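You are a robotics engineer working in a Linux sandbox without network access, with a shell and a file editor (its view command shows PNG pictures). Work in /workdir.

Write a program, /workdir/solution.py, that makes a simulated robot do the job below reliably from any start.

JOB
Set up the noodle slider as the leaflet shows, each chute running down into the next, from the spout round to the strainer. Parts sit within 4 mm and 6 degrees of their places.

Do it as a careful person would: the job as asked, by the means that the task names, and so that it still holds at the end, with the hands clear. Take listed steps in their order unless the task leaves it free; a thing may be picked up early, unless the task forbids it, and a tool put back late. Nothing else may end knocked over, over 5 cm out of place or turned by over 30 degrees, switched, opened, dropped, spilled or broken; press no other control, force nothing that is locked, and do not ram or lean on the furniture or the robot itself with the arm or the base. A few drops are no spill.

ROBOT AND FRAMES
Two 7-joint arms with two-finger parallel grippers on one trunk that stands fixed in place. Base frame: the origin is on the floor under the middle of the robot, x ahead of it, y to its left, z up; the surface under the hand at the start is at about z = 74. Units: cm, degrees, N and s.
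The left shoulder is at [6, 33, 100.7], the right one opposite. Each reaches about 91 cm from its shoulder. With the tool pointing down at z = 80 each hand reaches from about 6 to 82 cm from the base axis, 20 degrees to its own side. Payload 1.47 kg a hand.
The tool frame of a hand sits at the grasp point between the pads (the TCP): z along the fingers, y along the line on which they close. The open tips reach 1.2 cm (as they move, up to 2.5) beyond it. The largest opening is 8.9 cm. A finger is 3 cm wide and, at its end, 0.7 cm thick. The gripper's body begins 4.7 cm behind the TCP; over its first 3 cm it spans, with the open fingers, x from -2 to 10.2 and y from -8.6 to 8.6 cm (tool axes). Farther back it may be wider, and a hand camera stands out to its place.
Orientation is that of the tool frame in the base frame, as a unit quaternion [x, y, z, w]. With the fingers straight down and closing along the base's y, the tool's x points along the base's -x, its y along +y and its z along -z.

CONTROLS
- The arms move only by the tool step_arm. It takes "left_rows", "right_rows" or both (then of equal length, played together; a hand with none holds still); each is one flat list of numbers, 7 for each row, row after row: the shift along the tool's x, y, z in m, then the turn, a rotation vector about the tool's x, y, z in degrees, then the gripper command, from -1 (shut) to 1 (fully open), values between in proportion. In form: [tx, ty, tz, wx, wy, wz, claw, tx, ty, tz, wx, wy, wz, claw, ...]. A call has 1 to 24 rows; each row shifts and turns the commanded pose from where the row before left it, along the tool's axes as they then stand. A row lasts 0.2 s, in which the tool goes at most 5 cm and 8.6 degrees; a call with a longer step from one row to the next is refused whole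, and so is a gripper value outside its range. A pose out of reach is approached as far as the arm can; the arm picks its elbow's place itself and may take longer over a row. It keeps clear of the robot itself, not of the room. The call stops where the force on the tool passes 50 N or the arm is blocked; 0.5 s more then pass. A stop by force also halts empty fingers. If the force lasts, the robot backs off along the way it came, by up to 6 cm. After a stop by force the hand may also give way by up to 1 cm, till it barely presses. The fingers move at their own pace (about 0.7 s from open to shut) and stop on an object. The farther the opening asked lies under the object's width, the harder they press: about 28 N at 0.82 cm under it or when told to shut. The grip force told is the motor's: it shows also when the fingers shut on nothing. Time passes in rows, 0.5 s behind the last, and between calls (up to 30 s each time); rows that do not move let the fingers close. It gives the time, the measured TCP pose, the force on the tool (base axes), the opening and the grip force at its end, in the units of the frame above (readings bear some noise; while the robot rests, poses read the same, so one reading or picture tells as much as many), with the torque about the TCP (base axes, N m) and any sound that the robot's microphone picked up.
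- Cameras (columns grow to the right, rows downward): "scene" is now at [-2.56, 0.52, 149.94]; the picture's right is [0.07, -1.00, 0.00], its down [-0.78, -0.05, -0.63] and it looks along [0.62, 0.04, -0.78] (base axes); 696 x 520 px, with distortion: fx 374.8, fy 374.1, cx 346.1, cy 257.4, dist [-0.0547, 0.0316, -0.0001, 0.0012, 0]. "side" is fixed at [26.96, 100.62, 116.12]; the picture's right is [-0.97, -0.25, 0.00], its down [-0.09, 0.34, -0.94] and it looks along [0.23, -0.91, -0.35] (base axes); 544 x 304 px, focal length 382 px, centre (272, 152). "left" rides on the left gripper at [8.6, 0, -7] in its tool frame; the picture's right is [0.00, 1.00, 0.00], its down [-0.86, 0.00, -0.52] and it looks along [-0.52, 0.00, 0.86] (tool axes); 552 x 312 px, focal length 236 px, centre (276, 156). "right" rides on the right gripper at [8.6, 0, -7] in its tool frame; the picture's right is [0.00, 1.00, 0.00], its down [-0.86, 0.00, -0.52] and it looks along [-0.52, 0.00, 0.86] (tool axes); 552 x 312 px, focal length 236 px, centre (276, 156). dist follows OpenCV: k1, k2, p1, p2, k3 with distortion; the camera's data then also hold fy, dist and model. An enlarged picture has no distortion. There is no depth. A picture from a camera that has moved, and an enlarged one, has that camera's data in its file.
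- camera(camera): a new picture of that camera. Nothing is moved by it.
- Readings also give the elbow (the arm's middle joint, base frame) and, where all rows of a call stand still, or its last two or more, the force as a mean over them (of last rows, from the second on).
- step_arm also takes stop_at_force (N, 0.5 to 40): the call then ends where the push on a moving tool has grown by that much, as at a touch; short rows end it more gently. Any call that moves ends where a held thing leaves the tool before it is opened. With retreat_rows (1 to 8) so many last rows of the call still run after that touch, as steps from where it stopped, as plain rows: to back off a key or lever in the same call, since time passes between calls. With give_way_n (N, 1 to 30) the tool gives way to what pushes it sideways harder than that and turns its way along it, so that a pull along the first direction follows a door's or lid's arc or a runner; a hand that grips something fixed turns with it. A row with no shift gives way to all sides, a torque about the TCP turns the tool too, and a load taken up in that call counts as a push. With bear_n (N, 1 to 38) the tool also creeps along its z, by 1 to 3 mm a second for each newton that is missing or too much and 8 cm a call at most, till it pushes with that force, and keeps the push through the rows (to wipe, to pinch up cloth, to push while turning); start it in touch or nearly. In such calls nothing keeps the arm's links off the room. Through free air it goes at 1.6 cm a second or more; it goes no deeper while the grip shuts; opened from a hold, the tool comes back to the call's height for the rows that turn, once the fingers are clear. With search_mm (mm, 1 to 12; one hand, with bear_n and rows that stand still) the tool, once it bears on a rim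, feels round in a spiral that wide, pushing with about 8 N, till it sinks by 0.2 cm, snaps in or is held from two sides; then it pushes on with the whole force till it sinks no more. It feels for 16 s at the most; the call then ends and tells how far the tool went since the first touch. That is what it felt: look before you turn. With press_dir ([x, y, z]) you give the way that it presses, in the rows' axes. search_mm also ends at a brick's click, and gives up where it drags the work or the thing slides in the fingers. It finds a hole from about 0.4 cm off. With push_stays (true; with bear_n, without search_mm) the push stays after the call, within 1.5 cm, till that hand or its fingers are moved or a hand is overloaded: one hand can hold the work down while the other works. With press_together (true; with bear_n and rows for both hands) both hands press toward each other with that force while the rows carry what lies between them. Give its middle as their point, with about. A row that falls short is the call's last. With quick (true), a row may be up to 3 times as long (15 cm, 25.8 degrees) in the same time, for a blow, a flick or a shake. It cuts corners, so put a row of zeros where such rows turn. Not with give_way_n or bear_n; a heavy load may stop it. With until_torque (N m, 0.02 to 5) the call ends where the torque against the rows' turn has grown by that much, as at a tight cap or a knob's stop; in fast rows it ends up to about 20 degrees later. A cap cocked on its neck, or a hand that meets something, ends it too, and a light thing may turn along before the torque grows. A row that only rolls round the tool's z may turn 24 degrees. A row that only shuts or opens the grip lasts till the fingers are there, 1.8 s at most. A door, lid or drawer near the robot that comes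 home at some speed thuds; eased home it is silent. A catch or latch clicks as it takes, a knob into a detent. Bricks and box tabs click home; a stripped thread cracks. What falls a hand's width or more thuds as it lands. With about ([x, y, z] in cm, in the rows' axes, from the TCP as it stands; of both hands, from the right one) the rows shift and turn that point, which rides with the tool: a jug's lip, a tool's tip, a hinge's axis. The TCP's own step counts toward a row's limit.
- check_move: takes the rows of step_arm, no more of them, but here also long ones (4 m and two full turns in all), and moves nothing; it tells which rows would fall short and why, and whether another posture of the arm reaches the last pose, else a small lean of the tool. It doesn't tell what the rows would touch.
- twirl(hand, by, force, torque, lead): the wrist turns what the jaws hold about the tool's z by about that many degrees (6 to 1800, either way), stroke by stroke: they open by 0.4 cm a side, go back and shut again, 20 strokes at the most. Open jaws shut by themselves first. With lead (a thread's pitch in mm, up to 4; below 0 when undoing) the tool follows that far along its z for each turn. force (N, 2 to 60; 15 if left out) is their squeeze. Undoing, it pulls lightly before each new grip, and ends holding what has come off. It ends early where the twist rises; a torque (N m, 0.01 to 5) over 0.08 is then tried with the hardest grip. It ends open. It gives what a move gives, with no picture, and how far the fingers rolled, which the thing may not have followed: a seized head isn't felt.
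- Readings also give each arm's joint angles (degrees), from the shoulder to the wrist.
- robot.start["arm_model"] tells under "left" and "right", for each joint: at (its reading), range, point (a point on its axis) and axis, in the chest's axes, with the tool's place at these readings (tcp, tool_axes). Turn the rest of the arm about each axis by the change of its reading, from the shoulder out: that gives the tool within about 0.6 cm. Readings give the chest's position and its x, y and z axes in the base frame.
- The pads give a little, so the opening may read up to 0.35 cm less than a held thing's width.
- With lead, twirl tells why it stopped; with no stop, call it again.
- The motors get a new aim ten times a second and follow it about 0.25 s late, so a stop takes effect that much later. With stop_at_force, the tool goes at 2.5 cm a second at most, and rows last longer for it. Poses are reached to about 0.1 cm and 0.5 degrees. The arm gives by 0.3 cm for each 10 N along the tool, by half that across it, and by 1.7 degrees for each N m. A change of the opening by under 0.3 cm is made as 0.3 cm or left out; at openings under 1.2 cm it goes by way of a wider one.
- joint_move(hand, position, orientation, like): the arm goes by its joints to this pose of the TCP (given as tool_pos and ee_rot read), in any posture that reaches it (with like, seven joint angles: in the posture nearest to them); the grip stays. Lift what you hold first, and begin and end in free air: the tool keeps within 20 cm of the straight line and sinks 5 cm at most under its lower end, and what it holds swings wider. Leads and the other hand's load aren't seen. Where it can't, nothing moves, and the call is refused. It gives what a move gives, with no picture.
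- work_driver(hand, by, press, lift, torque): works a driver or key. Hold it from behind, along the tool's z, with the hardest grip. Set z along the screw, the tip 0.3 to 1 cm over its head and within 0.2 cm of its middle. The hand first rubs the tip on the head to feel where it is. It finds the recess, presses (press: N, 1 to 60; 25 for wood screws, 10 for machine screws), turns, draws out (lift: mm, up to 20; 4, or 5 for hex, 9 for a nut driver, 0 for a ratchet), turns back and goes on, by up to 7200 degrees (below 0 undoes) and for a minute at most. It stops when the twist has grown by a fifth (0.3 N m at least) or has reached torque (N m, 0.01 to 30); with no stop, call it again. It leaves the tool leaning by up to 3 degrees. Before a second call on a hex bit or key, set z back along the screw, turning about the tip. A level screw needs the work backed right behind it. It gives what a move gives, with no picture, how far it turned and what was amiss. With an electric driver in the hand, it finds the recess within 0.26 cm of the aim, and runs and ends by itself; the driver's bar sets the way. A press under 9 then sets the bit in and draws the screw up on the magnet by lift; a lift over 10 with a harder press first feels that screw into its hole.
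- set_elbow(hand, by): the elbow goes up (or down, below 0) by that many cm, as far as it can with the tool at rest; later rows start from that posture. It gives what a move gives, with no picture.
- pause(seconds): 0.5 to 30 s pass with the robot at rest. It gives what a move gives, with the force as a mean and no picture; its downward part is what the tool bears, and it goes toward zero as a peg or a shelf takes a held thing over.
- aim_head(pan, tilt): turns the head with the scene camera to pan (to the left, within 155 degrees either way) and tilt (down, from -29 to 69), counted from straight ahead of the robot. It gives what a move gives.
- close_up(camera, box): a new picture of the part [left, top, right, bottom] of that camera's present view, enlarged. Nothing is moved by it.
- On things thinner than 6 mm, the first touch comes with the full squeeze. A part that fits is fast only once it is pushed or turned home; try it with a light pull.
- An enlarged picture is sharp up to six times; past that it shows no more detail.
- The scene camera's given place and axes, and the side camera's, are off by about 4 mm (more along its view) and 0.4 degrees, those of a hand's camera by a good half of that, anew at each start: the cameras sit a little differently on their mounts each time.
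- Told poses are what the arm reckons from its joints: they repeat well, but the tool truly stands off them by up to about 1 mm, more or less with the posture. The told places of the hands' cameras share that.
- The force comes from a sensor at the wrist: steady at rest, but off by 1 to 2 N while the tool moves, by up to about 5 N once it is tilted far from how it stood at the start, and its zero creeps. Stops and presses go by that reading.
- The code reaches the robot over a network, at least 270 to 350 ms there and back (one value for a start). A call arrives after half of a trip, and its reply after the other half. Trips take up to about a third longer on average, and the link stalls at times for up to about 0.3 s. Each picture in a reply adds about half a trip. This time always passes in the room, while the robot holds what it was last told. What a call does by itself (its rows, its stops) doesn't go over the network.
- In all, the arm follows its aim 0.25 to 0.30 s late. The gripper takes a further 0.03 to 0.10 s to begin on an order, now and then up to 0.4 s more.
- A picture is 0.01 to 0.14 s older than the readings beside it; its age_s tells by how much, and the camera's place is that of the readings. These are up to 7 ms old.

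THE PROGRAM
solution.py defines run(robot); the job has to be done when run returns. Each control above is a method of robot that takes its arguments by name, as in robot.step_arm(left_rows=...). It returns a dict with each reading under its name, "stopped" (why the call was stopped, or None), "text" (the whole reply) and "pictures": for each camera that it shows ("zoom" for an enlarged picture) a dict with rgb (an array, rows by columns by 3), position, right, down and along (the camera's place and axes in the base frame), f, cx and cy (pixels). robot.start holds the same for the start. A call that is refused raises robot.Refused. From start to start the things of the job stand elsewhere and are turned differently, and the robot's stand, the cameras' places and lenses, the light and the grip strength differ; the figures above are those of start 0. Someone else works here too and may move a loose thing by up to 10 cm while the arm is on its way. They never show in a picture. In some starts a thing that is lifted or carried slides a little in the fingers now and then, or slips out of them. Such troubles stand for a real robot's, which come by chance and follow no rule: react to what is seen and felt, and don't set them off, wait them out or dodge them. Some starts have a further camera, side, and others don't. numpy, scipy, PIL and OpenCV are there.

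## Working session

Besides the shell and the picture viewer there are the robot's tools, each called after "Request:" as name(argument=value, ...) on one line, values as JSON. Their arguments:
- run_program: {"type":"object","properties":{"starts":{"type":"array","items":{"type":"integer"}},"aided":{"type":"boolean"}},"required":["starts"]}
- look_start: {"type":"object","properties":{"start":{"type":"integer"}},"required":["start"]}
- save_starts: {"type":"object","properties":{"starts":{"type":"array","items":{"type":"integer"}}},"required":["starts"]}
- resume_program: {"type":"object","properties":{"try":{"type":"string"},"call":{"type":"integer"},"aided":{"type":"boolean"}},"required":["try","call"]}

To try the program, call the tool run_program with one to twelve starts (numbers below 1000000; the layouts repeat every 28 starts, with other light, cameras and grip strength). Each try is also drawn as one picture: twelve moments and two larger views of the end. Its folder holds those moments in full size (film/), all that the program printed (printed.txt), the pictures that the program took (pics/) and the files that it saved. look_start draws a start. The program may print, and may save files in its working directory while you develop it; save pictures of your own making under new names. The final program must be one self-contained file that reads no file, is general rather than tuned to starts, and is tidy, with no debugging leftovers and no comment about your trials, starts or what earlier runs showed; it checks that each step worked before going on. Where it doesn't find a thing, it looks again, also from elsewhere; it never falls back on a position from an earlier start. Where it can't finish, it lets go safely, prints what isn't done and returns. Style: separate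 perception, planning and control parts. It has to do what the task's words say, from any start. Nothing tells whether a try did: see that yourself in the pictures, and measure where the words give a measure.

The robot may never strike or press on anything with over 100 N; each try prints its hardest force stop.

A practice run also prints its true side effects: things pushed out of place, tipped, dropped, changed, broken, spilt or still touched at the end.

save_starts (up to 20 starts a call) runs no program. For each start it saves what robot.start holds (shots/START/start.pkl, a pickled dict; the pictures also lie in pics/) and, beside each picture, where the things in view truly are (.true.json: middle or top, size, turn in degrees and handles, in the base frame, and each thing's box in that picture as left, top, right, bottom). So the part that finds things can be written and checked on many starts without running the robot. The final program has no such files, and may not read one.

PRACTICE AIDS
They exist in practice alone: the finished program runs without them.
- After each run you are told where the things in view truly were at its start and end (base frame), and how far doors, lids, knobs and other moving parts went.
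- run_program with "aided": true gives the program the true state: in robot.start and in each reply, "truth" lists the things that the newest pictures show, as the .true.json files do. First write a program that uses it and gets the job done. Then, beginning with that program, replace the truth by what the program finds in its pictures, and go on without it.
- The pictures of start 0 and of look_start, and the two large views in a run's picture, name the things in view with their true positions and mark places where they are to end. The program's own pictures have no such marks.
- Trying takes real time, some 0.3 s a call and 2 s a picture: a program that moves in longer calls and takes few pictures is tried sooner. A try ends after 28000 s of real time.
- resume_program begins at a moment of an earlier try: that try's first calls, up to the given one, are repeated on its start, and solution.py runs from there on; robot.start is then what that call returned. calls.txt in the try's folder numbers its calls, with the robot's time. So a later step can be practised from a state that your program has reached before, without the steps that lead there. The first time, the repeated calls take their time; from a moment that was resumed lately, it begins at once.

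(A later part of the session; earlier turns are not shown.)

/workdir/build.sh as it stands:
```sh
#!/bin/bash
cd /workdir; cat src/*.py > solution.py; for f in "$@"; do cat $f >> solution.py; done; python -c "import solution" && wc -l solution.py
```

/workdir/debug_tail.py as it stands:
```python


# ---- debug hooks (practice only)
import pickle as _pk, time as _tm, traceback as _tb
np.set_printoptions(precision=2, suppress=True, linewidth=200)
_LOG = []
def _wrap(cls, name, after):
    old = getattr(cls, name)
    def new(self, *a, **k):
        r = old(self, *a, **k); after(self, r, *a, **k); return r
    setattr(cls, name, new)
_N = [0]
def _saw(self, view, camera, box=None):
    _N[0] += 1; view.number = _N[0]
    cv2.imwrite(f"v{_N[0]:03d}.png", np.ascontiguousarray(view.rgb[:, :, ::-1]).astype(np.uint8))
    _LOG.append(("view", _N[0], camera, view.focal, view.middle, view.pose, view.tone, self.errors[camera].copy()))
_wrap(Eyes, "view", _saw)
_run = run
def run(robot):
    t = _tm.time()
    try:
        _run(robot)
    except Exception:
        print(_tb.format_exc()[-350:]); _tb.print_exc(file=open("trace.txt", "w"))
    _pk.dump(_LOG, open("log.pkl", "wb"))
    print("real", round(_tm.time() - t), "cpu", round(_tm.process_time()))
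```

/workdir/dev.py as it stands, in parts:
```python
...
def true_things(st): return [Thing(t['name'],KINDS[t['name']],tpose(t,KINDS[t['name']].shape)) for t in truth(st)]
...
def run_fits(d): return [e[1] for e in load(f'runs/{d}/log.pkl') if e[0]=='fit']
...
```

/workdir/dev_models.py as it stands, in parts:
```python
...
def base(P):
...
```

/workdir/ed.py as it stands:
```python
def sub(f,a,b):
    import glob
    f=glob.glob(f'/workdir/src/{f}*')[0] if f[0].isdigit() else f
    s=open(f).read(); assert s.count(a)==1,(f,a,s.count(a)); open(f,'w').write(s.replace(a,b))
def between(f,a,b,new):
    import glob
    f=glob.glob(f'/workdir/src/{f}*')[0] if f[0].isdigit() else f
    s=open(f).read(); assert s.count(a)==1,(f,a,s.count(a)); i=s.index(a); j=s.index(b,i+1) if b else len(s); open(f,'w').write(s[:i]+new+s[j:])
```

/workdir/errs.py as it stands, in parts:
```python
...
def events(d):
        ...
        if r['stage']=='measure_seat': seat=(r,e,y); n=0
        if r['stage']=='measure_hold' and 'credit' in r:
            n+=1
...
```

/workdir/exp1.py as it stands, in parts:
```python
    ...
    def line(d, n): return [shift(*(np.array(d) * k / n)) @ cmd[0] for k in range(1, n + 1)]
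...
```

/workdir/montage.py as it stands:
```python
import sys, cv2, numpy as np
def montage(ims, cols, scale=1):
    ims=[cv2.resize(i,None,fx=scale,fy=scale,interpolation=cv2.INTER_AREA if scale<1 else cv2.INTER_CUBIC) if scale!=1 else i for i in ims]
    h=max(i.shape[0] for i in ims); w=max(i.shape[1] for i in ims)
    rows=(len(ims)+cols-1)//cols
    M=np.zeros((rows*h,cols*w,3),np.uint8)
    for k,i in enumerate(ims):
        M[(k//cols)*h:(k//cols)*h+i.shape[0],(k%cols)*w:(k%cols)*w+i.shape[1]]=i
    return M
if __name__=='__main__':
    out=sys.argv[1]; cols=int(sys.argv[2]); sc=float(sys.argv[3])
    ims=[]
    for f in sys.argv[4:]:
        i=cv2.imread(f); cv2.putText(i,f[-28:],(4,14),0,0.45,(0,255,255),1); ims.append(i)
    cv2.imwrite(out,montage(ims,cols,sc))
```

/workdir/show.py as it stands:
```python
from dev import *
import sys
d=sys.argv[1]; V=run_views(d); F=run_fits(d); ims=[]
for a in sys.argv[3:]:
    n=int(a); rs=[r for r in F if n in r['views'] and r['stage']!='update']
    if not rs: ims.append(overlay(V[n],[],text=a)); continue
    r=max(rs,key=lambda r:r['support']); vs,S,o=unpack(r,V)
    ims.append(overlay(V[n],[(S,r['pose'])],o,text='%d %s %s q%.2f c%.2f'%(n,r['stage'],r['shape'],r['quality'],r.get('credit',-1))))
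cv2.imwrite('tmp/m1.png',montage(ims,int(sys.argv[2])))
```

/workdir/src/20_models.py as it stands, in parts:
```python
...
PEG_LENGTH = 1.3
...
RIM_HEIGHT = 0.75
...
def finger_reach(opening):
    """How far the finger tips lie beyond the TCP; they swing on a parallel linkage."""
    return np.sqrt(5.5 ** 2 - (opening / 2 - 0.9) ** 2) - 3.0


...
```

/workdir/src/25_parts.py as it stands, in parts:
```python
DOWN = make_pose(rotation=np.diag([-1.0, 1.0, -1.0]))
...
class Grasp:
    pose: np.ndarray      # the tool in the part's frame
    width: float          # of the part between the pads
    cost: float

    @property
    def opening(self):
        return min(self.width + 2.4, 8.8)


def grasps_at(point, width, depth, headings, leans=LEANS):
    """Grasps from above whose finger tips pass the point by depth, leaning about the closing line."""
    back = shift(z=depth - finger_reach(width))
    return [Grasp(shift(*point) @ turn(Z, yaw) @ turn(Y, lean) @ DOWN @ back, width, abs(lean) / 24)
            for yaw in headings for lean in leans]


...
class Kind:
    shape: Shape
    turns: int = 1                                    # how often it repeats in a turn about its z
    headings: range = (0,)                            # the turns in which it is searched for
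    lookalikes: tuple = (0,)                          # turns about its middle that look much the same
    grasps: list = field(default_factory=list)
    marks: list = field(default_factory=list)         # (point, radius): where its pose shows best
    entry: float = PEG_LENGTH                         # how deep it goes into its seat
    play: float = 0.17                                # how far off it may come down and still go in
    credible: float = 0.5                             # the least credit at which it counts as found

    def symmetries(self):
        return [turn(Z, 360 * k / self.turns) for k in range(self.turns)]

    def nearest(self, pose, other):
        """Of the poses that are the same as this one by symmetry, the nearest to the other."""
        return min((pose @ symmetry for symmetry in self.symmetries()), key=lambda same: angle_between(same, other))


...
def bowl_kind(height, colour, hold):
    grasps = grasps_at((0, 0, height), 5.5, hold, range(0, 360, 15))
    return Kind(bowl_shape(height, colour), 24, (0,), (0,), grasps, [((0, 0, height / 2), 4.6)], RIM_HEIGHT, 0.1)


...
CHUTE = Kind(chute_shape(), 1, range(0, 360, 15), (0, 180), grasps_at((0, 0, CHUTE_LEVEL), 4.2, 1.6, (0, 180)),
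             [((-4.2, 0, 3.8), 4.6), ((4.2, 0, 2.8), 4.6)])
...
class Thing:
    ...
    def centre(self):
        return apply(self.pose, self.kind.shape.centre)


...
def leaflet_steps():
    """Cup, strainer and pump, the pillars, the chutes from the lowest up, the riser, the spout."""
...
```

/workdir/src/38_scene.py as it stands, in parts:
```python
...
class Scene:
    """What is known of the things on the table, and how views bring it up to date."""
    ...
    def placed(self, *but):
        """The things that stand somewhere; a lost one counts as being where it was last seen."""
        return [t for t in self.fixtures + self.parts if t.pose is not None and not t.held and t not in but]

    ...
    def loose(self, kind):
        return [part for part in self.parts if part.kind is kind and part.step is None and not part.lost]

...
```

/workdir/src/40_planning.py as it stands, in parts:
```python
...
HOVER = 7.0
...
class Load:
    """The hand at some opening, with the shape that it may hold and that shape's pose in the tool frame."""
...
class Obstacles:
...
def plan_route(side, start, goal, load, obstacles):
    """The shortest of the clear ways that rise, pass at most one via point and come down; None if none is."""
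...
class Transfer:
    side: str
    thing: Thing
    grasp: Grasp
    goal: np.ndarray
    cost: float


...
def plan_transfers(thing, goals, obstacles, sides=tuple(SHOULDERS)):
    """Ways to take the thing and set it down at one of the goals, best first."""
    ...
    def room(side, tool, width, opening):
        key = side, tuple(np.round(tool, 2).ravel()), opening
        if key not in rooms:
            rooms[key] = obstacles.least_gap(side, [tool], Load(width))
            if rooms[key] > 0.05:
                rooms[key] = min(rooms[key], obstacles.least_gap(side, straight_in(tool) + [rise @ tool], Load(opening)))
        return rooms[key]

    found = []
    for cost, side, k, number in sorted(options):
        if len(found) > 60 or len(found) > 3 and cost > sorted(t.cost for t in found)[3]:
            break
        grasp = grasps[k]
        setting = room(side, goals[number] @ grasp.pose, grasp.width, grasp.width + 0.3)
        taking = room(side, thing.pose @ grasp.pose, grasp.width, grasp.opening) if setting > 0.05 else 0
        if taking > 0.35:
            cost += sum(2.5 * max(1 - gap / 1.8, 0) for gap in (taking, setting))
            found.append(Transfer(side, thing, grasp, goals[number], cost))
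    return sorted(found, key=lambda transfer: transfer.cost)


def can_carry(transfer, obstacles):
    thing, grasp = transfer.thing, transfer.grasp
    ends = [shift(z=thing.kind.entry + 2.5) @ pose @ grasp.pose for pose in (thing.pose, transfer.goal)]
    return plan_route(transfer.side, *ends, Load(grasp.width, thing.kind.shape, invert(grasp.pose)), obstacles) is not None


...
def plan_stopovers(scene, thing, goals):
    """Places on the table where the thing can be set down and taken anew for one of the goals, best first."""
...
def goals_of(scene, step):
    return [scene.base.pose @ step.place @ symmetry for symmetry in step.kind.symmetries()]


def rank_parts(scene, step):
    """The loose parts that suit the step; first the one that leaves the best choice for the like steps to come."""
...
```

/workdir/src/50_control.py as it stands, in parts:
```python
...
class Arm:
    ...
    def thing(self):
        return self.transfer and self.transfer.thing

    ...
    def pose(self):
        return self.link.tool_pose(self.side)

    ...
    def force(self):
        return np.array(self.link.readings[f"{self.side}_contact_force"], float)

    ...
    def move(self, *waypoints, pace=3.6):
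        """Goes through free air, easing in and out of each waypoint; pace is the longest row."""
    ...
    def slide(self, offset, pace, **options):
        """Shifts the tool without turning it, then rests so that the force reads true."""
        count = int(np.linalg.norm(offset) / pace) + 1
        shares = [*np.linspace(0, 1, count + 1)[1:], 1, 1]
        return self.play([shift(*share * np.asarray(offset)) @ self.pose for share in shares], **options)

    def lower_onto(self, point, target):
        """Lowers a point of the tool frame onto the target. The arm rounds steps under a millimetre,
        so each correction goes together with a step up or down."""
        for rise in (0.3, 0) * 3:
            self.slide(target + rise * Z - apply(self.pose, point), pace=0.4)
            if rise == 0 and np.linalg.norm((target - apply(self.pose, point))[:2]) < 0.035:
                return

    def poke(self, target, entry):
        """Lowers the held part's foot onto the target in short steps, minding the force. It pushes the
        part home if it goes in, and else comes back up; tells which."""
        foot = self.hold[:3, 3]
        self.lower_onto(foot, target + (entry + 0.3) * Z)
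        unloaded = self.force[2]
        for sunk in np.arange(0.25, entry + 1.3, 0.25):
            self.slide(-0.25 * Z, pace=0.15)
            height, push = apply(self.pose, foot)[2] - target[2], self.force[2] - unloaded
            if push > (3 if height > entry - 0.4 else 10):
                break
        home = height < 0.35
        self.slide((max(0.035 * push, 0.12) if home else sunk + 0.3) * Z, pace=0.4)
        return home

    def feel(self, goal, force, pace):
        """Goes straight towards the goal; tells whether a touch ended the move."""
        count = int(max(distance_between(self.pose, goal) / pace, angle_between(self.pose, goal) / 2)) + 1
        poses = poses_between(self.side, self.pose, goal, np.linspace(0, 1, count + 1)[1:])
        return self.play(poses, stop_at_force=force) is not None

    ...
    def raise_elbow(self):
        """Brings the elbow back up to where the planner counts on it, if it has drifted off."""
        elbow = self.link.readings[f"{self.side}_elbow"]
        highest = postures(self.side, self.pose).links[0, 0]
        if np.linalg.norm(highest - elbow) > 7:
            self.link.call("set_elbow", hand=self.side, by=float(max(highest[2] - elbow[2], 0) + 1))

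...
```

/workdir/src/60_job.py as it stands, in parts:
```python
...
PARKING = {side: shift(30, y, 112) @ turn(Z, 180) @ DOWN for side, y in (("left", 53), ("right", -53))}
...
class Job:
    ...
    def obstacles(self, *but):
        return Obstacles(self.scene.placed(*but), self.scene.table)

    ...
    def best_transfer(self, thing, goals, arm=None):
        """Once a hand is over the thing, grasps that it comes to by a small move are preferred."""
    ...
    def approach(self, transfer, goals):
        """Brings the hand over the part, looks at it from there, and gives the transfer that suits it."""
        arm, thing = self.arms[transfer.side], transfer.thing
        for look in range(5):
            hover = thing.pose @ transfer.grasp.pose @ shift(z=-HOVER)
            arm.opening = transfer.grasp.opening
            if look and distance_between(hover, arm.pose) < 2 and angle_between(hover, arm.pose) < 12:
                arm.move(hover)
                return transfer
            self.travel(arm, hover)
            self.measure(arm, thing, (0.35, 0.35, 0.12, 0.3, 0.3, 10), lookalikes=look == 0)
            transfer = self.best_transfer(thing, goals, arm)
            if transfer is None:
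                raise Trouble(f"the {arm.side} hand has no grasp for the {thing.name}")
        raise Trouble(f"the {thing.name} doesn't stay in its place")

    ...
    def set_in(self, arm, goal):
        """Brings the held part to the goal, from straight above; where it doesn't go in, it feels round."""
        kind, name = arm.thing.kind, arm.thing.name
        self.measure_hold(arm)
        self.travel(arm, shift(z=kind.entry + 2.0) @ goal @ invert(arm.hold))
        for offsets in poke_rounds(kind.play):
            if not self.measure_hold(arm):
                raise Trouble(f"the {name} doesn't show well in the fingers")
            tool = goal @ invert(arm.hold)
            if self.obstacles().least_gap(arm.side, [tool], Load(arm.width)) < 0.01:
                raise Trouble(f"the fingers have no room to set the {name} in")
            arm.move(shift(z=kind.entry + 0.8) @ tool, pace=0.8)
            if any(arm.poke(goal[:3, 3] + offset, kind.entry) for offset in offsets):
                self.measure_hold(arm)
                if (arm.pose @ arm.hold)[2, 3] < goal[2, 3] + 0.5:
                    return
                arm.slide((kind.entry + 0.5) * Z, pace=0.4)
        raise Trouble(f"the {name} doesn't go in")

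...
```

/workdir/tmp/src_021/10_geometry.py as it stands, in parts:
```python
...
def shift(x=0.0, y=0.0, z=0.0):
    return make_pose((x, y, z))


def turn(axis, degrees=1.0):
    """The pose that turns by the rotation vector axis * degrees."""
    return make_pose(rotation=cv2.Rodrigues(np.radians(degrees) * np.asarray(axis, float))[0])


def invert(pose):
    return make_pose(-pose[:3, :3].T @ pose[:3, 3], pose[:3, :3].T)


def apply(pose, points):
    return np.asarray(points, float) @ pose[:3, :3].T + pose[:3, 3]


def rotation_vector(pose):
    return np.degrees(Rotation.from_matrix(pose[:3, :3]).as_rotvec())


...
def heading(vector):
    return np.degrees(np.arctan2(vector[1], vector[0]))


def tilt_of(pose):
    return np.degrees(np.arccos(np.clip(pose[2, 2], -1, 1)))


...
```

```bash
cd /workdir && grep -E "^==|!!|SITS|elbow by|stop|lost [a-z]|lookout" runs/022_start5/detail.txt | cut -c1-170 | head -60; grep -c poke runs/022_start5/detail.txt; grep survey runs/022_start5/detail.txt | cut -c1-200 | sed -n 3,14p
```

```text
   elbow by 4.6 J [-18 -33 -15 120  -8  91 -30] model J7 -39 elbow off 6
   elbow by 2.2 J [ 19  21  37  97 -23  69 -68] model J7 -76 elbow off 5
   elbow by 6.5 J [-17 -32 -15 120  -8  91 -30] model J7 -39 elbow off 6
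== dipping cup call 45 t 103.3
   SITS False [-0.04 -0.03  0.21] [ 4.8  0.2 -0.8]
   !! call 90 the dipping cup doesn't sit right
   elbow by 1.8 J [-15 -33 -17 120  -9  92 -29] model J7 -40 elbow off 6
== dipping cup call 99 t 192.9
   SITS True [0.08 0.07 0.05] [ 0.4 -0.1 -0.3]
== strainer call 138 t 258.0
   SITS True [ 0.05 -0.01  0.17] [-0.  -0.1 -0.9]
   elbow by 1.7 J [-17 -33 -16 120  -8  91 -30] model J7 -40 elbow off 6
== pump call 176 t 321.9
   elbow by 2.7 J [ 30  22  30 109  -7  62  28] model J7 19 elbow off 5
   SITS True [-0.05 -0.   -0.06] [-0.2 -0.2  0.2]
   elbow by 2.0 J [-13 -33 -18 119 -10  92 -28] model J7 -39 elbow off 7
== shortest pillar call 235 t 418.5
   SITS True [ 0.04 -0.01  0.02] [-0.3  0.4  0.4]
   elbow by 1.6 J [-14 -33 -17 120 -10  92 -29] model J7 -39 elbow off 6
== tallest pillar call 281 t 496.1
   SITS True [ 0.02 -0.07  0.26] [-0.1 -0.1 -0.4]
   elbow by 1.7 J [-17 -32 -15 120  -8  92 -30] model J7 -39 elbow off 6
== tall pillar call 329 t 570.5
   SITS True [ 0.01 -0.05  0.1 ] [ 0.  -0.1  0.6]
   elbow by 1.8 J [-14 -33 -18 120  -9  92 -29] model J7 -40 elbow off 7
== short pillar call 379 t 646.4
   SITS True [-0.02 -0.03  0.04] [-0.2 -0.7  0.1]
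== chute on the shortest pillar call 434 t 739.9
   SITS True [ 0.03  0.05 -0.03] [ 0.3  0.2 -0.1]
== chute on the short pillar call 487 t 831.6
   elbow by 2.4 J [-3 23 31 98 -6 73 30] model J7 22 elbow off 4
   SITS True [ 0.05 -0.04  0.02] [-0.1 -0.2 -0.1]
== chute on the tall pillar call 533 t 907.1
   !! call 533 no grasp takes the part to its place
== chute on the tall pillar call 538 t 921.5
   !! call 538 no grasp takes the part to its place
== chute on the tall pillar call 543 t 935.9
   !! call 543 no grasp takes the part to its place
== chute on the tall pillar call 548 t 950.7
   !! call 548 no grasp takes the part to its place
== chute on the tall pillar call 553 t 963.8
   !! call 553 no grasp takes the part to its place
== chute on the tall pillar call 558 t 978.0
   !! call 558 no grasp takes the part to its place
== chute on the tall pillar call 563 t 992.8
   !! call 563 no grasp takes the part to its place
13
   survey v 29 lost [] changed []
   survey v 42 lost [] changed []
   survey v 55 lost [] changed []
   survey v 69 lost [] changed []
   survey v 82 lost [] changed []
   survey v 102 lost [] changed []
   survey v 122 lost [] changed []
   survey v 142 lost [] changed []
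   survey v 160 lost [] changed []
   survey v 178 lost [] changed []
   survey v 182 lost [] changed []
   survey v 186 lost [] changed []
```

```bash
cd /workdir && grep -A24 "== chute on the shortest" runs/022_start2/detail.txt | grep -v poke | cut -c1-150; grep -A14 "== dipping cup" runs/022_start5/detail.txt | head -14| cut -c1-150; sed -i "s/if r\['stage'\]=='measure_hold' and 'credit' in r:/if r['stage']=='measure_hold' and 'credit' in r and seat:/" errs.py; python errs.py 022
```

```text
== chute on the shortest pillar call 387 t 660.8
   measure v [131, 132] q 1.00 f 0.99 s 0.57 c 1.00 d[0.1  0.06 0.05] r[-0.2 -0.   0.2]
   plan right cost 4.4 lean 36 J [-17  38  -6  88  41  71  55] model J7 57 elbow off 1
   measure v [133, 134] q 0.93 f 0.91 s 0.30 c 0.93 d[-0.05  0.02 -0.05] r[-0.2 -0.1  0.4]
   opening 0.00 -> 4.2 F [0.0, -0.5, 0.6] call 396
   seat v [135, 136] q 0.70 f 0.62 s 0.26 c -1.00 d[0.16 0.25 0.13] r[ 0.  -0.  -0.2]
   hold v [137, 138] q 0.94 f 0.85 s 0.34 c 0.94 d[ 0.03 -0.17 -0.19] r[-0.6  0.1  0.1]
   hold v [139, 140] q 0.90 f 0.71 s 0.35 c 0.90 d[ 0.05 -0.02 -0.06] r[-0.4 -0.1 -0.5]
   hold v [141, 142] q 0.90 f 0.67 s 0.35 c 0.90 d[ 0.   -0.04 -0.07] r[-0.5  0.   0.1]
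   hold v [143, 144] q 0.92 f 0.71 s 0.35 c 0.92 d[ 0.01 -0.04  0.01] r[-0.5 -0.  -0.1]
   hold v [145, 146] q 0.88 f 0.68 s 0.30 c 0.88 d[ 0.   -0.18  0.01] r[-2.4  0.1 -0.1]
   opening 5.80 -> 5.76 F [-0.1, -0.1, 0.5] call 502
   left at J [  8  -3  10 141  58  45  64] model J7 65 elbow off 0
   measure v [147, 148] q 0.87 f 0.80 s 0.38 c 0.87 d[0.02 0.31 0.41] r[2.2 0.2 0.3]
   SITS True [-0.04 -0.11  0.03] [-0.1 -0.2  0.2]
   elbow by 2.1 J [-14 -33 -18 120  -9  92 -29] model J7 -40 elbow off 7
== dipping cup call 45 t 103.3
   measure v [19] q 0.89 f 0.79 s 0.34 c 0.89 d[ 0.01 -0.12  0.2 ] r[-0.  -0.1 -0.6]
   measure v [20] q 0.91 f 0.83 s 0.35 c 0.91 d[ 0.04 -0.    0.01] r[-0.1 -0.  -1. ]
   plan left cost 0.0 lean 0 J [  4   0 -13 134   0  46 -62] model J7 -62 elbow off 0
   measure v [21] q 0.82 f 0.75 s 0.31 c 0.82 d[ 0.01 -0.01 -0.02] r[ 0.  -0.1  0.9]
   opening 0.00 -> 5.48 F [-0.4, 0.1, 2.5] call 54
   seat v [22, 23] q 0.78 f 0.75 s 0.33 c -1.00 d[ 0.14 -0.04 -0.05] r[0.  0.1 0.2]
   hold v [24] q 0.57 f 0.39 s 0.23 c 0.57 d[0.05 0.   0.05] r[-0.  -0.1  0.6]
   hold v [25] q 0.58 f 0.46 s 0.22 c 0.58 d[-0. -0.  0.] r[0.  0.  0.4]
   poke False [0.01 0.01 1.39] [-0.    0.07 -0.02] -0.4 -0.4 1.4 5.2 -0.5
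   hold v [26] q 0.55 f 0.41 s 0.21 c 0.55 d[ 0.01 -0.01  0.  ] r[-0.1 -0.1  0.1]
   poke True [ 0.08 -0.33  0.23] [-0.01  0.    0.02] -0.4 -0.5 1.4 5.1 6.9 9.3 13.6 5.2
   hold v [27] q 0.68 f 0.54 s 0.23 c 0.68 d[-0.11  0.44  0.02] r[ 4.5  1.1 -0.4]
   opening 7.04 -> 6.99 F [0.2, 0.1, -0.1] call 88
runs/022_start2
  cup      l seat [-0.1  -0.1  -0.06] -0.1 hold [-0.08 -0.06 -0.05] 0.0 aim [-0.02 -0.03] look [-0.2 -0.2 -0.9]
  strainer l seat [-0.18 -0.04 -0.1 ] -0.1 hold [-0.18  0.01 -0.17] 0.0 aim [-0.01 -0.06] look [-0.3  0.4 -0.9]
  pump     l seat [-0.18 -0.05 -0.11] -0.1 hold [-0.18 -0.03 -0.12] -0.0 aim [ 0.   -0.02] look [-0.5  0.  -0.9]
  p0       l seat [-0.17 -0.04 -0.14] -0.1 hold [-0.21 -0.05 -0.1 ] -0.3 aim [0.04 0.  ] look [-0.5 -0.2 -0.8]
  p3       l seat [-0.18 -0.07 -0.17] -0.3 hold [-0.13 -0.06 -0.09] -0.2 aim [-0.05 -0.01] look [-0.1  0.5 -0.9]
  p2       l seat [-0.05 -0.03 -0.11] -0.1 hold [-0.06 -0.11 -0.14] 1.7 aim [0.01 0.08] look [ 0.1  0.5 -0.9]
  p1       l seat [-0.02 -0.03 -0.11] -0.2 hold [-0.13 -0.05 -0.09] -0.3 aim [0.11 0.02] look [ 0.7  0.4 -0.6]
  chute    r seat [0.01 0.17 0.08] -0.2 hold [ 0.01  0.14 -0.09] -0.1 aim [0.   0.03] look [ 0.   0.9 -0.4]
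  chute    r seat [0.   0.15 0.16] -0.9 hold [-0.05  0.15  0.14] 0.6 aim [ 0.05 -0.  ] look [-0.7  0.  -0.7]
  chute    r seat [-0.02  0.12  0.1 ] 0.3 hold [-0.04  0.05  0.05] 0.1 aim [0.02 0.07] look [-0.  -0.3 -0.9]
  chute    r seat [-0.02  0.16  0.15] -1.1 hold [-0.02  0.16  0.05] 0.6 aim [-0. -0.] look [-0.7  0.  -0.7]
  riser    l seat [-0.08 -0.1  -0.02] -0.5 hold [-0.09 -0.03 -0.08] 0.2 aim [ 0.01 -0.07] look [-0.1  0.5 -0.9]
  spout    l seat [-0.06 -0.04 -0.09] 0.1 hold [-0.1   0.08 -0.23] 0.0 aim [ 0.04 -0.12] look [-0.   0.8 -0.6]
runs/022_start5
  cup      l seat [ 0.21 -0.07 -0.  ] 0.4 hold [ 0.13 -0.01  0.06] 0.0 aim [ 0.08 -0.06] look [-0.3  0.4 -0.9]
  cup      l seat [ 0.04 -0.09  0.01] 0.3 hold [-0.   -0.07  0.03] 0.0 aim [ 0.05 -0.02] look [ 0.2  0.5 -0.9]
  strainer l seat [ 0.03  0.02 -0.08] 0.1 hold [0.07 0.01 0.03] 0.0 aim [-0.04  0.01] look [-0.4  0.4 -0.9]
  pump     r seat [-0.1  -0.06  0.06] -0.1 hold [-0.15 -0.15  0.08] 0.6 aim [0.05 0.1 ] look [-0.7  0.  -0.7]
  p0       l seat [0.04 0.01 0.01] -0.2 hold [ 0.1  -0.03 -0.07] -0.1 aim [-0.06  0.04] look [-0.4 -0.3 -0.9]
  p3       l seat [ 0.02  0.11 -0.21] -0.1 hold [ 0.09 -0.01 -0.01] 1.8 aim [-0.08  0.12] look [ 0.2  0.5 -0.9]
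  p2       l seat [ 0.05  0.03 -0.03] -0.1 hold [ 0.09 -0.03 -0.  ] -0.3 aim [-0.04  0.06] look [-0.1  0.5 -0.9]
  p1       l seat [-0.02  0.03 -0.01] -0.1 hold [ 0.05 -0.03 -0.02] -0.4 aim [-0.06  0.06] look [ 0.8 -0.  -0.6]
  chute    r seat [-0.01 -0.08  0.11] -0.2 hold [-0.04 -0.11  0.1 ] 0.1 aim [0.03 0.03] look [-0.  -0.7 -0.7]
  chute    r seat [-0.05 -0.11  0.12] -0.6 hold [-0.1  -0.14  0.14] -0.2 aim [0.05 0.03] look [-0.7 -0.  -0.7]
```

```bash
cd /workdir && python - <<'E'
from errs import *
ev=events('runs/022_start2')
for r,e,y,t in ev:
    if 133<=r['views'][0]<=148 and ('credit' in r or r['stage']=='measure_seat'):
        print(r['views'],r['stage'],r['shape'],'err',e,'fit rot',rotation_vector(r['pose']@turn(Z,-heading(r['pose'][:,0]))).round(1),'true',t['centre'],t['tilt'],t['foot_top_z'])
E
python show.py 022_start2 2 139 140 145 146
```

```text
[133, 134] measure chute err [-0.07  0.11  0.08] fit rot [-0.4 -0.2  0. ] true [64.9, -37.5, 76.4] 0 [74.0, 78.8]
[135, 136] measure_seat p0 err [0.01 0.17 0.08] fit rot [-0.   0.1 -0. ] true [43.9, -5.5, 77.5] 0 [74.7, 80.3]
[137, 138] measure_hold chute err [-0.08  0.12 -0.06] fit rot [-0.7  0.  -0. ] true [36.9, -5.6, 85.1] 0 [82.6, 87.5]
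[139, 140] measure_hold chute err [ 0.01  0.14 -0.09] fit rot [-0.6 -0.5  0. ] true [44.0, -5.3, 84.9] 1 [82.4, 87.4]
[141, 142] measure_hold chute err [-0.04  0.03 -0.09] fit rot [-0.7  0.  -0. ] true [44.0, -5.2, 83.5] 1 [81.0, 86.1]
[143, 144] measure_hold chute err [ 0.04  0.11 -0.12] fit rot [-0.5  0.  -0. ] true [43.8, -5.1, 83.6] 2 [81.0, 86.2]
[145, 146] measure_hold chute err [ 0.02  0.09 -0.21] fit rot [-2.2 -0.5  0. ] true [43.8, -5.6, 81.4] 0 [78.9, 83.8]
[147, 148] measure chute err [-0.03  0.06  0.12] fit rot [-0.1 -0.2  0. ] true [43.9, -5.5, 81.4] 0 [79.0, 83.8]
```

View /workdir/tmp/m1.png

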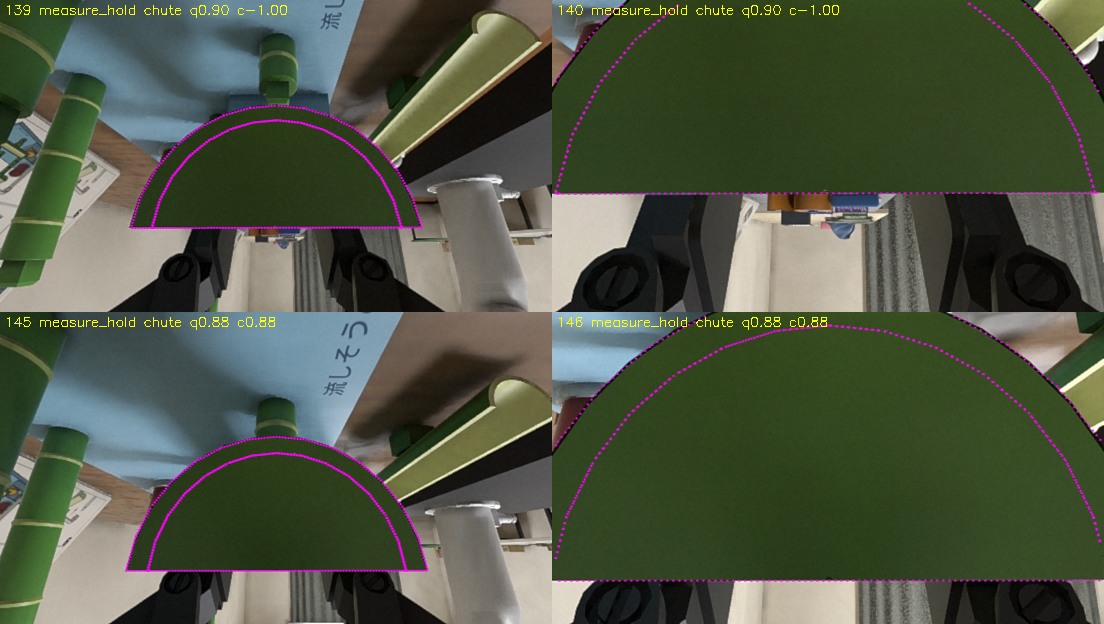

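```bash
cd /workdir && cat > e3.py <<'E'
from ed import *
sub('25','''    cost: float

    @property
    def opening(self):
        return min(self.width + 2.4, 8.8)
''','''    cost: float
''')
sub('25','''    """Grasps from above whose finger tips pass the point by depth, leaning about the closing line."""
    back = shift(z=depth - finger_reach(width))
    return [Grasp(shift(*point) @ turn(Z, yaw) @ turn(Y, lean) @ DOWN @ back, width, abs(lean) / 24)
''','''    """Grasps from above whose finger tips pass the point by depth, leaning about the closing line.
    A strong lean towards the camera's side costs extra, since the part is then seen edge-on."""
    back = shift(z=depth - finger_reach(width))
    return [Grasp(shift(*point) @ turn(Z, yaw) @ turn(Y, lean) @ DOWN @ back, width, abs(lean) / 24 + 1.5 * (lean < -30))
''')
sub('25','[((0, 0, height / 2), 4.6)], RIM_HEIGHT, 0.1)','[((0, 0, height / 2), 4.6)], 0.42, 0.1)')
sub('25','''    entry: float = PEG_LENGTH                         # how deep it goes into its seat''','''    entry: float = PEG_LENGTH                         # how high it is held up where it misses its seat''')
sub('40','''    grasp: Grasp
    goal: np.ndarray
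''','''    grasp: Grasp
    opening: float            # of the fingers on the way in
    goal: np.ndarray
''')
between('40','''        setting = room(side, goals[number]''','''    return sorted(found, key=lambda transfer''','''        setting = room(side, goals[number] @ grasp.pose, grasp.width, grasp.width + 0.3)
        if setting <= 0.05:
            continue
        for spare in (2.4, 1.6, 1.0):
            taking = min(room(side, thing.pose @ grasp.pose, grasp.width, grasp.width + spare), 0.75 * spare)
            if taking > spare / 2 - 0.3:
                break
        if taking > 0.25:
            cost += sum(2.5 * max(1 - gap / 1.8, 0) for gap in (taking, setting))
            found.append(Transfer(side, thing, grasp, grasp.width + spare, goals[number], cost))
''')
sub('60','arm.opening = transfer.grasp.opening','arm.opening = transfer.opening')
between('50','''        self.lower_onto(foot, target + (entry + 0.3) * Z)''','''    def feel(self''','''        self.lower_onto(foot, target + (entry + 0.45) * Z)
        unloaded, sunk = self.force[2], 0
        while sunk < entry + 1.4:
            step = 0.25 if sunk else 0.45
            self.slide(-step * Z, pace=0.15)
            sunk += step
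            height, push = apply(self.pose, foot)[2] - target[2], self.force[2] - unloaded
            if push > (3 if height > 0.62 * entry else 10):
                break
        home = height < min(0.35, 0.7 * entry)
        self.slide((max(0.04 * push, 0.12) if home else sunk + 0.3) * Z, pace=0.4)
        return home

''')
sub('50','np.linalg.norm(highest - elbow) > 7','np.linalg.norm(highest - elbow) > 10')
sub('60','''                if (arm.pose @ arm.hold)[2, 3] < goal[2, 3] + 0.5:
                    return
                arm.slide((kind.entry + 0.5) * Z, pace=0.4)''','''                miss = invert(goal) @ arm.pose @ arm.hold
                if miss[2, 3] < 0.5 and tilt_of(miss) < 3.5:
                    return
                arm.slide((kind.entry + 1.0) * Z, pace=0.4)''')
sub('60','arm.move(shift(z=kind.entry + 0.8) @ tool, pace=0.8)','arm.move(shift(z=kind.entry + 0.9) @ tool, pace=0.8)')
E
python e3.py && cat > t5.py <<'E'
from dev import *
import sys
def true_scene(st):
    sc=Scene(leaflet_steps())
    for t in true_things(st):
        m=next(x for x in sc.fixtures+sc.parts if x.kind is t.kind and x.pose is None); m.pose,m.lost=t.pose,False
    return sc
def fakejob(sc):
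    j=Job.__new__(Job); j.scene=sc; j.tried=[]; return j
if __name__=='__main__':
  for st in map(int,sys.argv[1:]):
    sc=true_scene(st); job=fakejob(sc); line=[]; t0=time.time()
    for step in sc.steps:
        parts=rank_parts(sc,step); goals=goals_of(sc,step)
        if not parts:
            p=next(x for x in sc.parts if x.kind is step.kind and x.step is None); p.pose,p.step,p.lost=sc.base.pose@step.place,step,False; line.append('-'); continue
        tr=next((t for p in parts if (t:=job.best_transfer(p,goals))),None); tag=''
        if tr is None:
            for p in parts:
                so=plan_stopovers(sc,p,goals)
                if so: p.pose=so[0]; tr=job.best_transfer(p,goals); tag='STOP'; break
        if tr is None: line.append('NONE'); p=parts[0]; p.pose,p.step=sc.base.pose@step.place,step; continue
        r=plan_route(tr.side,PARKING[tr.side],tr.thing.pose@tr.grasp.pose@shift(z=-HOVER),Load(tr.opening),job.obstacles())
        line.append('%s%s%.1f/%.0f%s%s'%(tag,tr.side[0],tr.cost,180-tilt_of(tr.grasp.pose),'' if tr.opening-tr.grasp.width>2 else 'n','' if r else 'NOROUTE'))
        tr.thing.pose,tr.thing.step=tr.goal,step
    print(st,*line,'t%.0f'%(time.time()-t0),flush=True)
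E
(python t5.py 0 1 2 3 4 5 6 > tmp/a.txt 2>&1 & python t5.py 7 8 9 10 11 12 13 > tmp/b.txt 2>&1; wait); cat tmp/a.txt tmp/b.txt
```

```text
0 l0.0/0 l2.3/0 l2.1/0 l1.1/0 l0.0/0 l0.0/0 l1.2/24 l0.8/0 r0.3/0 r0.3/0 r0.3/0 l0.0/0 l3.7/24 t8
1 l0.0/0 r2.3/0 l1.9/0 l2.1/12 l0.0/0 r0.1/0 l1.2/24 r0.0/0 l0.8/12 r0.3/0 r0.2/0 l0.0/0 l4.3/0n t8
2 l0.5/12 l2.5/0 l1.9/0 l1.2/0 l0.0/0 l0.0/0 l1.2/24 r0.0/0 r0.9/0 r0.0/0 r0.6/0 l0.0/0 l4.0/0n t7
3 r0.5/12 r2.3/0 l2.0/0 r1.2/0 l0.0/0 l0.0/0 l1.2/24 l0.0/0 r0.5/0 r1.2/0n r0.2/0 l0.0/0 l3.8/24 t9
4 l0.0/0 l2.6/0 l2.1/0 l1.2/0 l0.0/0 l0.0/0 l1.0/24 l0.2/0 r0.2/0 r1.8/0n r0.3/0 l0.0/0 r3.4/0n t8
5 l0.0/0 l2.3/0 r2.0/0 l1.2/0 l0.0/0 l0.0/0 l1.2/24 r0.4/0 r1.2/0n r1.6/0n r0.5/0 l0.0/0 l3.8/24 t8
6 r0.0/0 r2.9/12 r2.4/12 l1.4/0 l0.0/0 l0.0/0 l1.1/24 r0.4/0 r0.2/0 r1.3/0n l0.8/12 l0.0/0 l3.8/0n t10
7 l0.1/0 l2.3/0 r1.9/0 l1.1/0 l0.0/0 l0.0/0 l1.2/24 l0.8/12 r0.2/0 r0.3/0 r0.0/0 l0.0/0 r4.4/24 t8
8 l0.1/0 l2.3/0 l1.9/0 r1.2/0 l0.0/0 l0.0/0 l1.2/24 r0.0/0 r0.2/0 l0.0/0 r0.4/0 l0.0/0 l4.8/0n t7
9 l0.1/0 l2.5/0 l1.9/0 l2.5/0 l0.0/0 l0.5/12 l1.2/24 r0.3/0 r0.2/0 r0.7/12 r0.3/0 l0.0/0 l3.5/0n t7
10 l0.0/0 r2.3/0 l2.6/0 r1.2/0 l0.0/0 l0.0/0 l1.2/24 l2.0/12n r1.6/0 r1.9/0n r0.3/0 l0.0/0 r3.4/0n t8
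11 l0.1/0 l3.0/12 l2.0/0 l1.1/0 l0.5/12 l1.2/12 l1.7/24 r0.0/0 r0.2/0 r0.3/0 r0.2/0 l0.5/0 l3.5/0n t6
12 l0.0/0 l2.3/0 r1.9/0 l1.4/0 l0.1/0 r0.5/12 l1.6/24 r0.6/0 r0.2/0 r0.1/0 r0.4/0 l0.0/0 l3.4/0n t6
13 l0.0/0 l2.3/0 l2.0/0 r1.2/0 l0.1/0 r1.0/24 l1.6/24 r0.6/0 r0.5/0 r0.5/0 r0.3/0 l0.2/0 l4.0/0n t6
```

```bash
cd /workdir && cat > e4.py <<'E'
from ed import *
between('40','''        for spare in (2.4, 1.6, 1.0):''','''        if taking > 0.25''','''        taking, spare = 0, 0
        for trial in (2.4, 1.6, 1.0):
            if taking < trial / 2:
                gap = min(room(side, thing.pose @ grasp.pose, grasp.width, grasp.width + trial), 0.75 * trial)
                taking, spare = (gap, trial) if gap > taking + 0.1 else (taking, spare)
''')
E
python e4.py; grep survey runs/022_start2/detail.txt | head -2 | cut -c1-520; python - <<'E'
import sys; sys.path.insert(0,'/workdir')
from errs import *
for d in sorted(glob.glob('runs/022_start*')):
    for r in run_fits(d[5:]):
        if r['shape']=='chute' and r['stage']=='find' and r['views'][0]<20: print(d[-6:],r['views'][0],apply(r['pose'],CHUTE.shape.centre).round(0),round(heading(r['pose'][:,0])),'q %.2f s %.2f'%(r['quality'],r['support']),r.get('credit'))
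E
```

```text
   survey v 1 lost [] changed [('base', 50.7, 0.3, 76.6, -91, 0), ('carton', 83.8, -54.7, 78.7, 88, 0), ('leaflet', 79.4, 2.5, 87.3, -101, 0), ('pillar ho', 59.9, 31.9, 75.0, 90, 0), ('chute', 53.8, -27.0, 76.5, -92, 0), ('chute', 35.6, -34.6, 76.5, 59, 0), ('chute', 33.0, 1.3, 76.5, -99, 0), ('chute', 64.9, -37.3, 76.5, 84, 0), ('riser pip', 60.0, 42.8, 85.1, 91, 0), ('tallest p', 59.9, 31.9, 84.3, 89, 0), ('tall pill', 59.9, 21.1, 82.1, 90, 0), ('spout', 32.9, 14.0, 75.9, 23, 0), ('short pil', 60.0, 37.4, 79.8, 9
   survey v 15 lost [] changed [('carton', 83.8, -54.9, 78.7, 88, 0), ('leaflet', 78.9, 2.3, 87.4, -101, 0), ('pillar ho', 59.5, 31.5, 75.0, 90, 0), ('chute', 53.7, -27.3, 76.5, -92, 0), ('chute', 35.5, -34.9, 76.5, 60, 0), ('chute', 32.7, 0.9, 76.5, -99, 0), ('chute', 64.8, -37.5, 76.5, 84, 0), ('riser pip', 59.4, 42.3, 85.1, 90, 0), ('tallest p', 59.4, 31.5, 84.3, 91, 0), ('tall pill', 59.4, 20.7, 82.1, 89, 0), ('spout', 32.6, 13.6, 75.8, 23, 0), ('short pil', 59.5, 36.9, 79.7, 91, 0), ('dipping c', 76.9, 42.0, 7
start2 2 [ 54. -27.  76.] -92 q 0.99 s 0.77 0.9932367213753313
start2 2 [ 54. -27.  76.] 76 q 0.81 s 0.63 None
start2 2 [ 36. -35.  76.] 59 q 0.99 s 0.71 0.9920271726814571
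start2 2 [ 36. -34.  76.] -111 q 0.85 s 0.58 None
start2 2 [33.  1. 76.] 74 q 0.76 s 0.35 None
start2 2 [33.  1. 77.] -99 q 0.95 s 0.49 0.9522148229311581
start2 2 [ 65. -37.  76.] 84 q 0.99 s 0.77 0.9903633675618149
start2 2 [ 65. -37.  76.] -83 q 0.73 s 0.53 None
start2 16 [ 54. -27.  77.] -92 q 0.99 s 0.78 0.9914498697910623
start2 16 [ 54. -28.  76.] 77 q 0.79 s 0.62 None
start2 16 [ 36. -35.  77.] 60 q 0.99 s 0.71 0.9920073775816667
start2 16 [ 36. -35.  77.] -111 q 0.83 s 0.57 None
start2 16 [33.  1. 77.] -99 q 0.94 s 0.48 0.9436931886900286
start2 16 [33.  1. 77.] 74 q 0.77 s 0.35 None
start2 16 [ 65. -37.  76.] 84 q 0.98 s 0.78 0.9808673297436875
start2 16 [ 65. -37.  76.] -83 q 0.73 s 0.55 None
start5 2 [ 36. -31.  77.] 90 q 0.92 s 0.55 0.9180230780306913
start5 2 [ 36. -30.  76.] -82 q 0.65 s 0.34 None
start5 2 [ 51. -26.  77.] 89 q 0.99 s 0.70 0.9864923879364086
start5 2 [ 51. -26.  76.] -81 q 0.75 s 0.52 None
start5 2 [ 62. -32.  77.] -107 q 0.99 s 0.76 0.9885258299168087
start5 2 [ 62. -32.  76.] 59 q 0.85 s 0.69 None
start5 2 [ 43. -27.  77.] -93 q 0.99 s 0.67 0.9914346790818643
start5 2 [ 43. -28.  76.] 77 q 0.77 s 0.50 None
start5 16 [ 37. -31.  77.] 90 q 0.90 s 0.56 0.8954907579780562
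start5 16 [ 37. -30.  77.] -82 q 0.64 s 0.34 None
start5 16 [ 51. -26.  77.] 89 q 0.99 s 0.73 0.9880011018278487
start5 16 [ 51. -26.  77.] -81 q 0.77 s 0.55 None
start5 16 [ 62. -32.  77.] -107 q 1.00 s 0.78 0.9977951242327929
start5 16 [ 62. -32.  77.] 59 q 0.86 s 0.70 None
start5 16 [ 44. -27.  77.] -93 q 0.99 s 0.71 0.9943126016148852
start5 16 [ 43. -28.  77.] 77 q 0.77 s 0.52 None
```

```bash
cd /workdir && python - <<'E'
from t5 import *
sc=true_scene(2)
for step in sc.steps[:7]:
    p=sc.loose(step.kind)[0]; p.pose,p.step=sc.base.pose@step.place,step
steps=sc.steps[7:11]; parts=sc.loose(CHUTE)
for part in parts:
    row=[]
    for k,later in enumerate(steps):
        mounted=[Thing(s.name,s.kind,sc.base.pose@s.place) for s in steps[:k]]
        ob=Obstacles(sc.placed(*(parts if k else [part]))+mounted,74)
        row.append(['%s%.1f/%.0f'%(t.side[0],t.cost,180-tilt_of(t.grasp.pose)) for t in plan_transfers(part,goals_of(sc,later),ob)[:2]])
    print(part.centre.round(0),row)
job=fakejob(sc)
for part in parts:
    ob=job.obstacles(part); print([ (round(t.cost,1),can_carry(t,ob)) for t in plan_transfers(part,goals_of(sc,steps[0]),ob)])
E
```

```text
[33.  1. 76.] [['r0.9/0', 'l1.1/0'], ['r0.9/0', 'r1.6/12'], ['r0.8/0', 'l0.9/0'], ['l1.0/0', 'l1.3/12']]
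[ 36. -35.  76.] [['r0.6/0', 'r0.8/12'], ['r0.8/0', 'r1.6/12'], ['r0.9/0', 'r1.0/12'], ['r0.6/0', 'r1.3/12']]
[ 54. -27.  76.] [['r0.4/0', 'r0.9/0'], ['r0.2/0', 'r0.7/12'], ['r0.0/0', 'r0.2/0'], ['r0.2/0', 'r0.9/12']]
[ 65. -38.  76.] [['r0.0/0', 'r0.4/0'], ['r0.2/0', 'r0.7/12'], ['r0.4/0', 'r0.7/0'], ['r0.2/0', 'r0.7/12']]
[(np.float64(0.9), True), (np.float64(1.1), True), (np.float64(1.1), True), (np.float64(1.4), True), (np.float64(1.5), True)]
[(np.float64(0.6), True), (np.float64(0.8), True), (np.float64(1.0), True), (np.float64(1.4), True)]
[(np.float64(0.4), True), (np.float64(0.9), True), (np.float64(1.0), True), (np.float64(1.1), True), (np.float64(1.2), True)]
[(np.float64(0.0), True), (np.float64(0.4), True), (np.float64(0.5), True), (np.float64(0.5), True), (np.float64(0.7), True)]
```

```bash
cd /workdir && sed -i "s/^    return sc$/    c=sc.fixtures[1]; c.pose,c.lost=shift(sc.base.pose[0,3]+33.4,-54.9,74)@turn(Z,88),False\n    return sc/" t5.py && (python t5.py 0 1 2 3 4 5 6 > tmp/a.txt 2>&1 & python t5.py 7 8 9 10 11 12 13 > tmp/b.txt 2>&1; wait); cat tmp/a.txt tmp/b.txt | cut -d' ' -f1,9-15; ./build.sh debug_tail.py dbg_a.py
```

```text
0 l0.8/0 r0.3/0 r0.3/0 r0.3/0 l0.0/0 l3.7/24 t8
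1 r2.6/12 l0.8/12 r0.3/0 r0.2/0 l0.0/0 l4.3/0 t9
2 r1.6/0n r0.9/0 r0.0/0 r0.6/0 l0.0/0 l4.0/0 t9
3 l0.0/0 r0.5/0 r1.2/0n r0.2/0 l0.0/0 l3.8/24 t10
4 l0.2/0 r0.2/0 r1.8/0n r0.3/0 l0.0/0 r3.4/0 t9
5 r0.4/0 r1.2/0n r1.6/0n r0.5/0 l0.0/0 l3.8/24 t9
6 r0.4/0 r0.2/0 r1.3/0n l0.8/12 l0.0/0 l3.8/0 t12
7 l0.8/12 r0.2/0 r0.3/0 r0.9/0 l0.0/0 r4.4/24 t8
8 r0.0/0 r0.2/0 l0.0/0 r0.4/0 l0.0/0 l4.8/0n t8
9 r0.3/0 r0.2/0 r0.7/12 r0.3/0 l0.0/0 l3.5/0 t8
10 l2.0/12n r1.6/0 r1.9/0n r0.3/0 l0.0/0 r3.4/0 t9
11 r1.1/0 r0.2/0 r0.3/0 r0.2/0 l0.5/0 l3.5/0 t7
12 r0.6/0 r0.6/0 r0.1/0 r0.4/0 l0.0/0 l3.4/0 t7
13 r0.6/0 r0.5/0 r0.5/0 r0.3/0 l0.2/0 l4.0/0 t7
1824 solution.py
```

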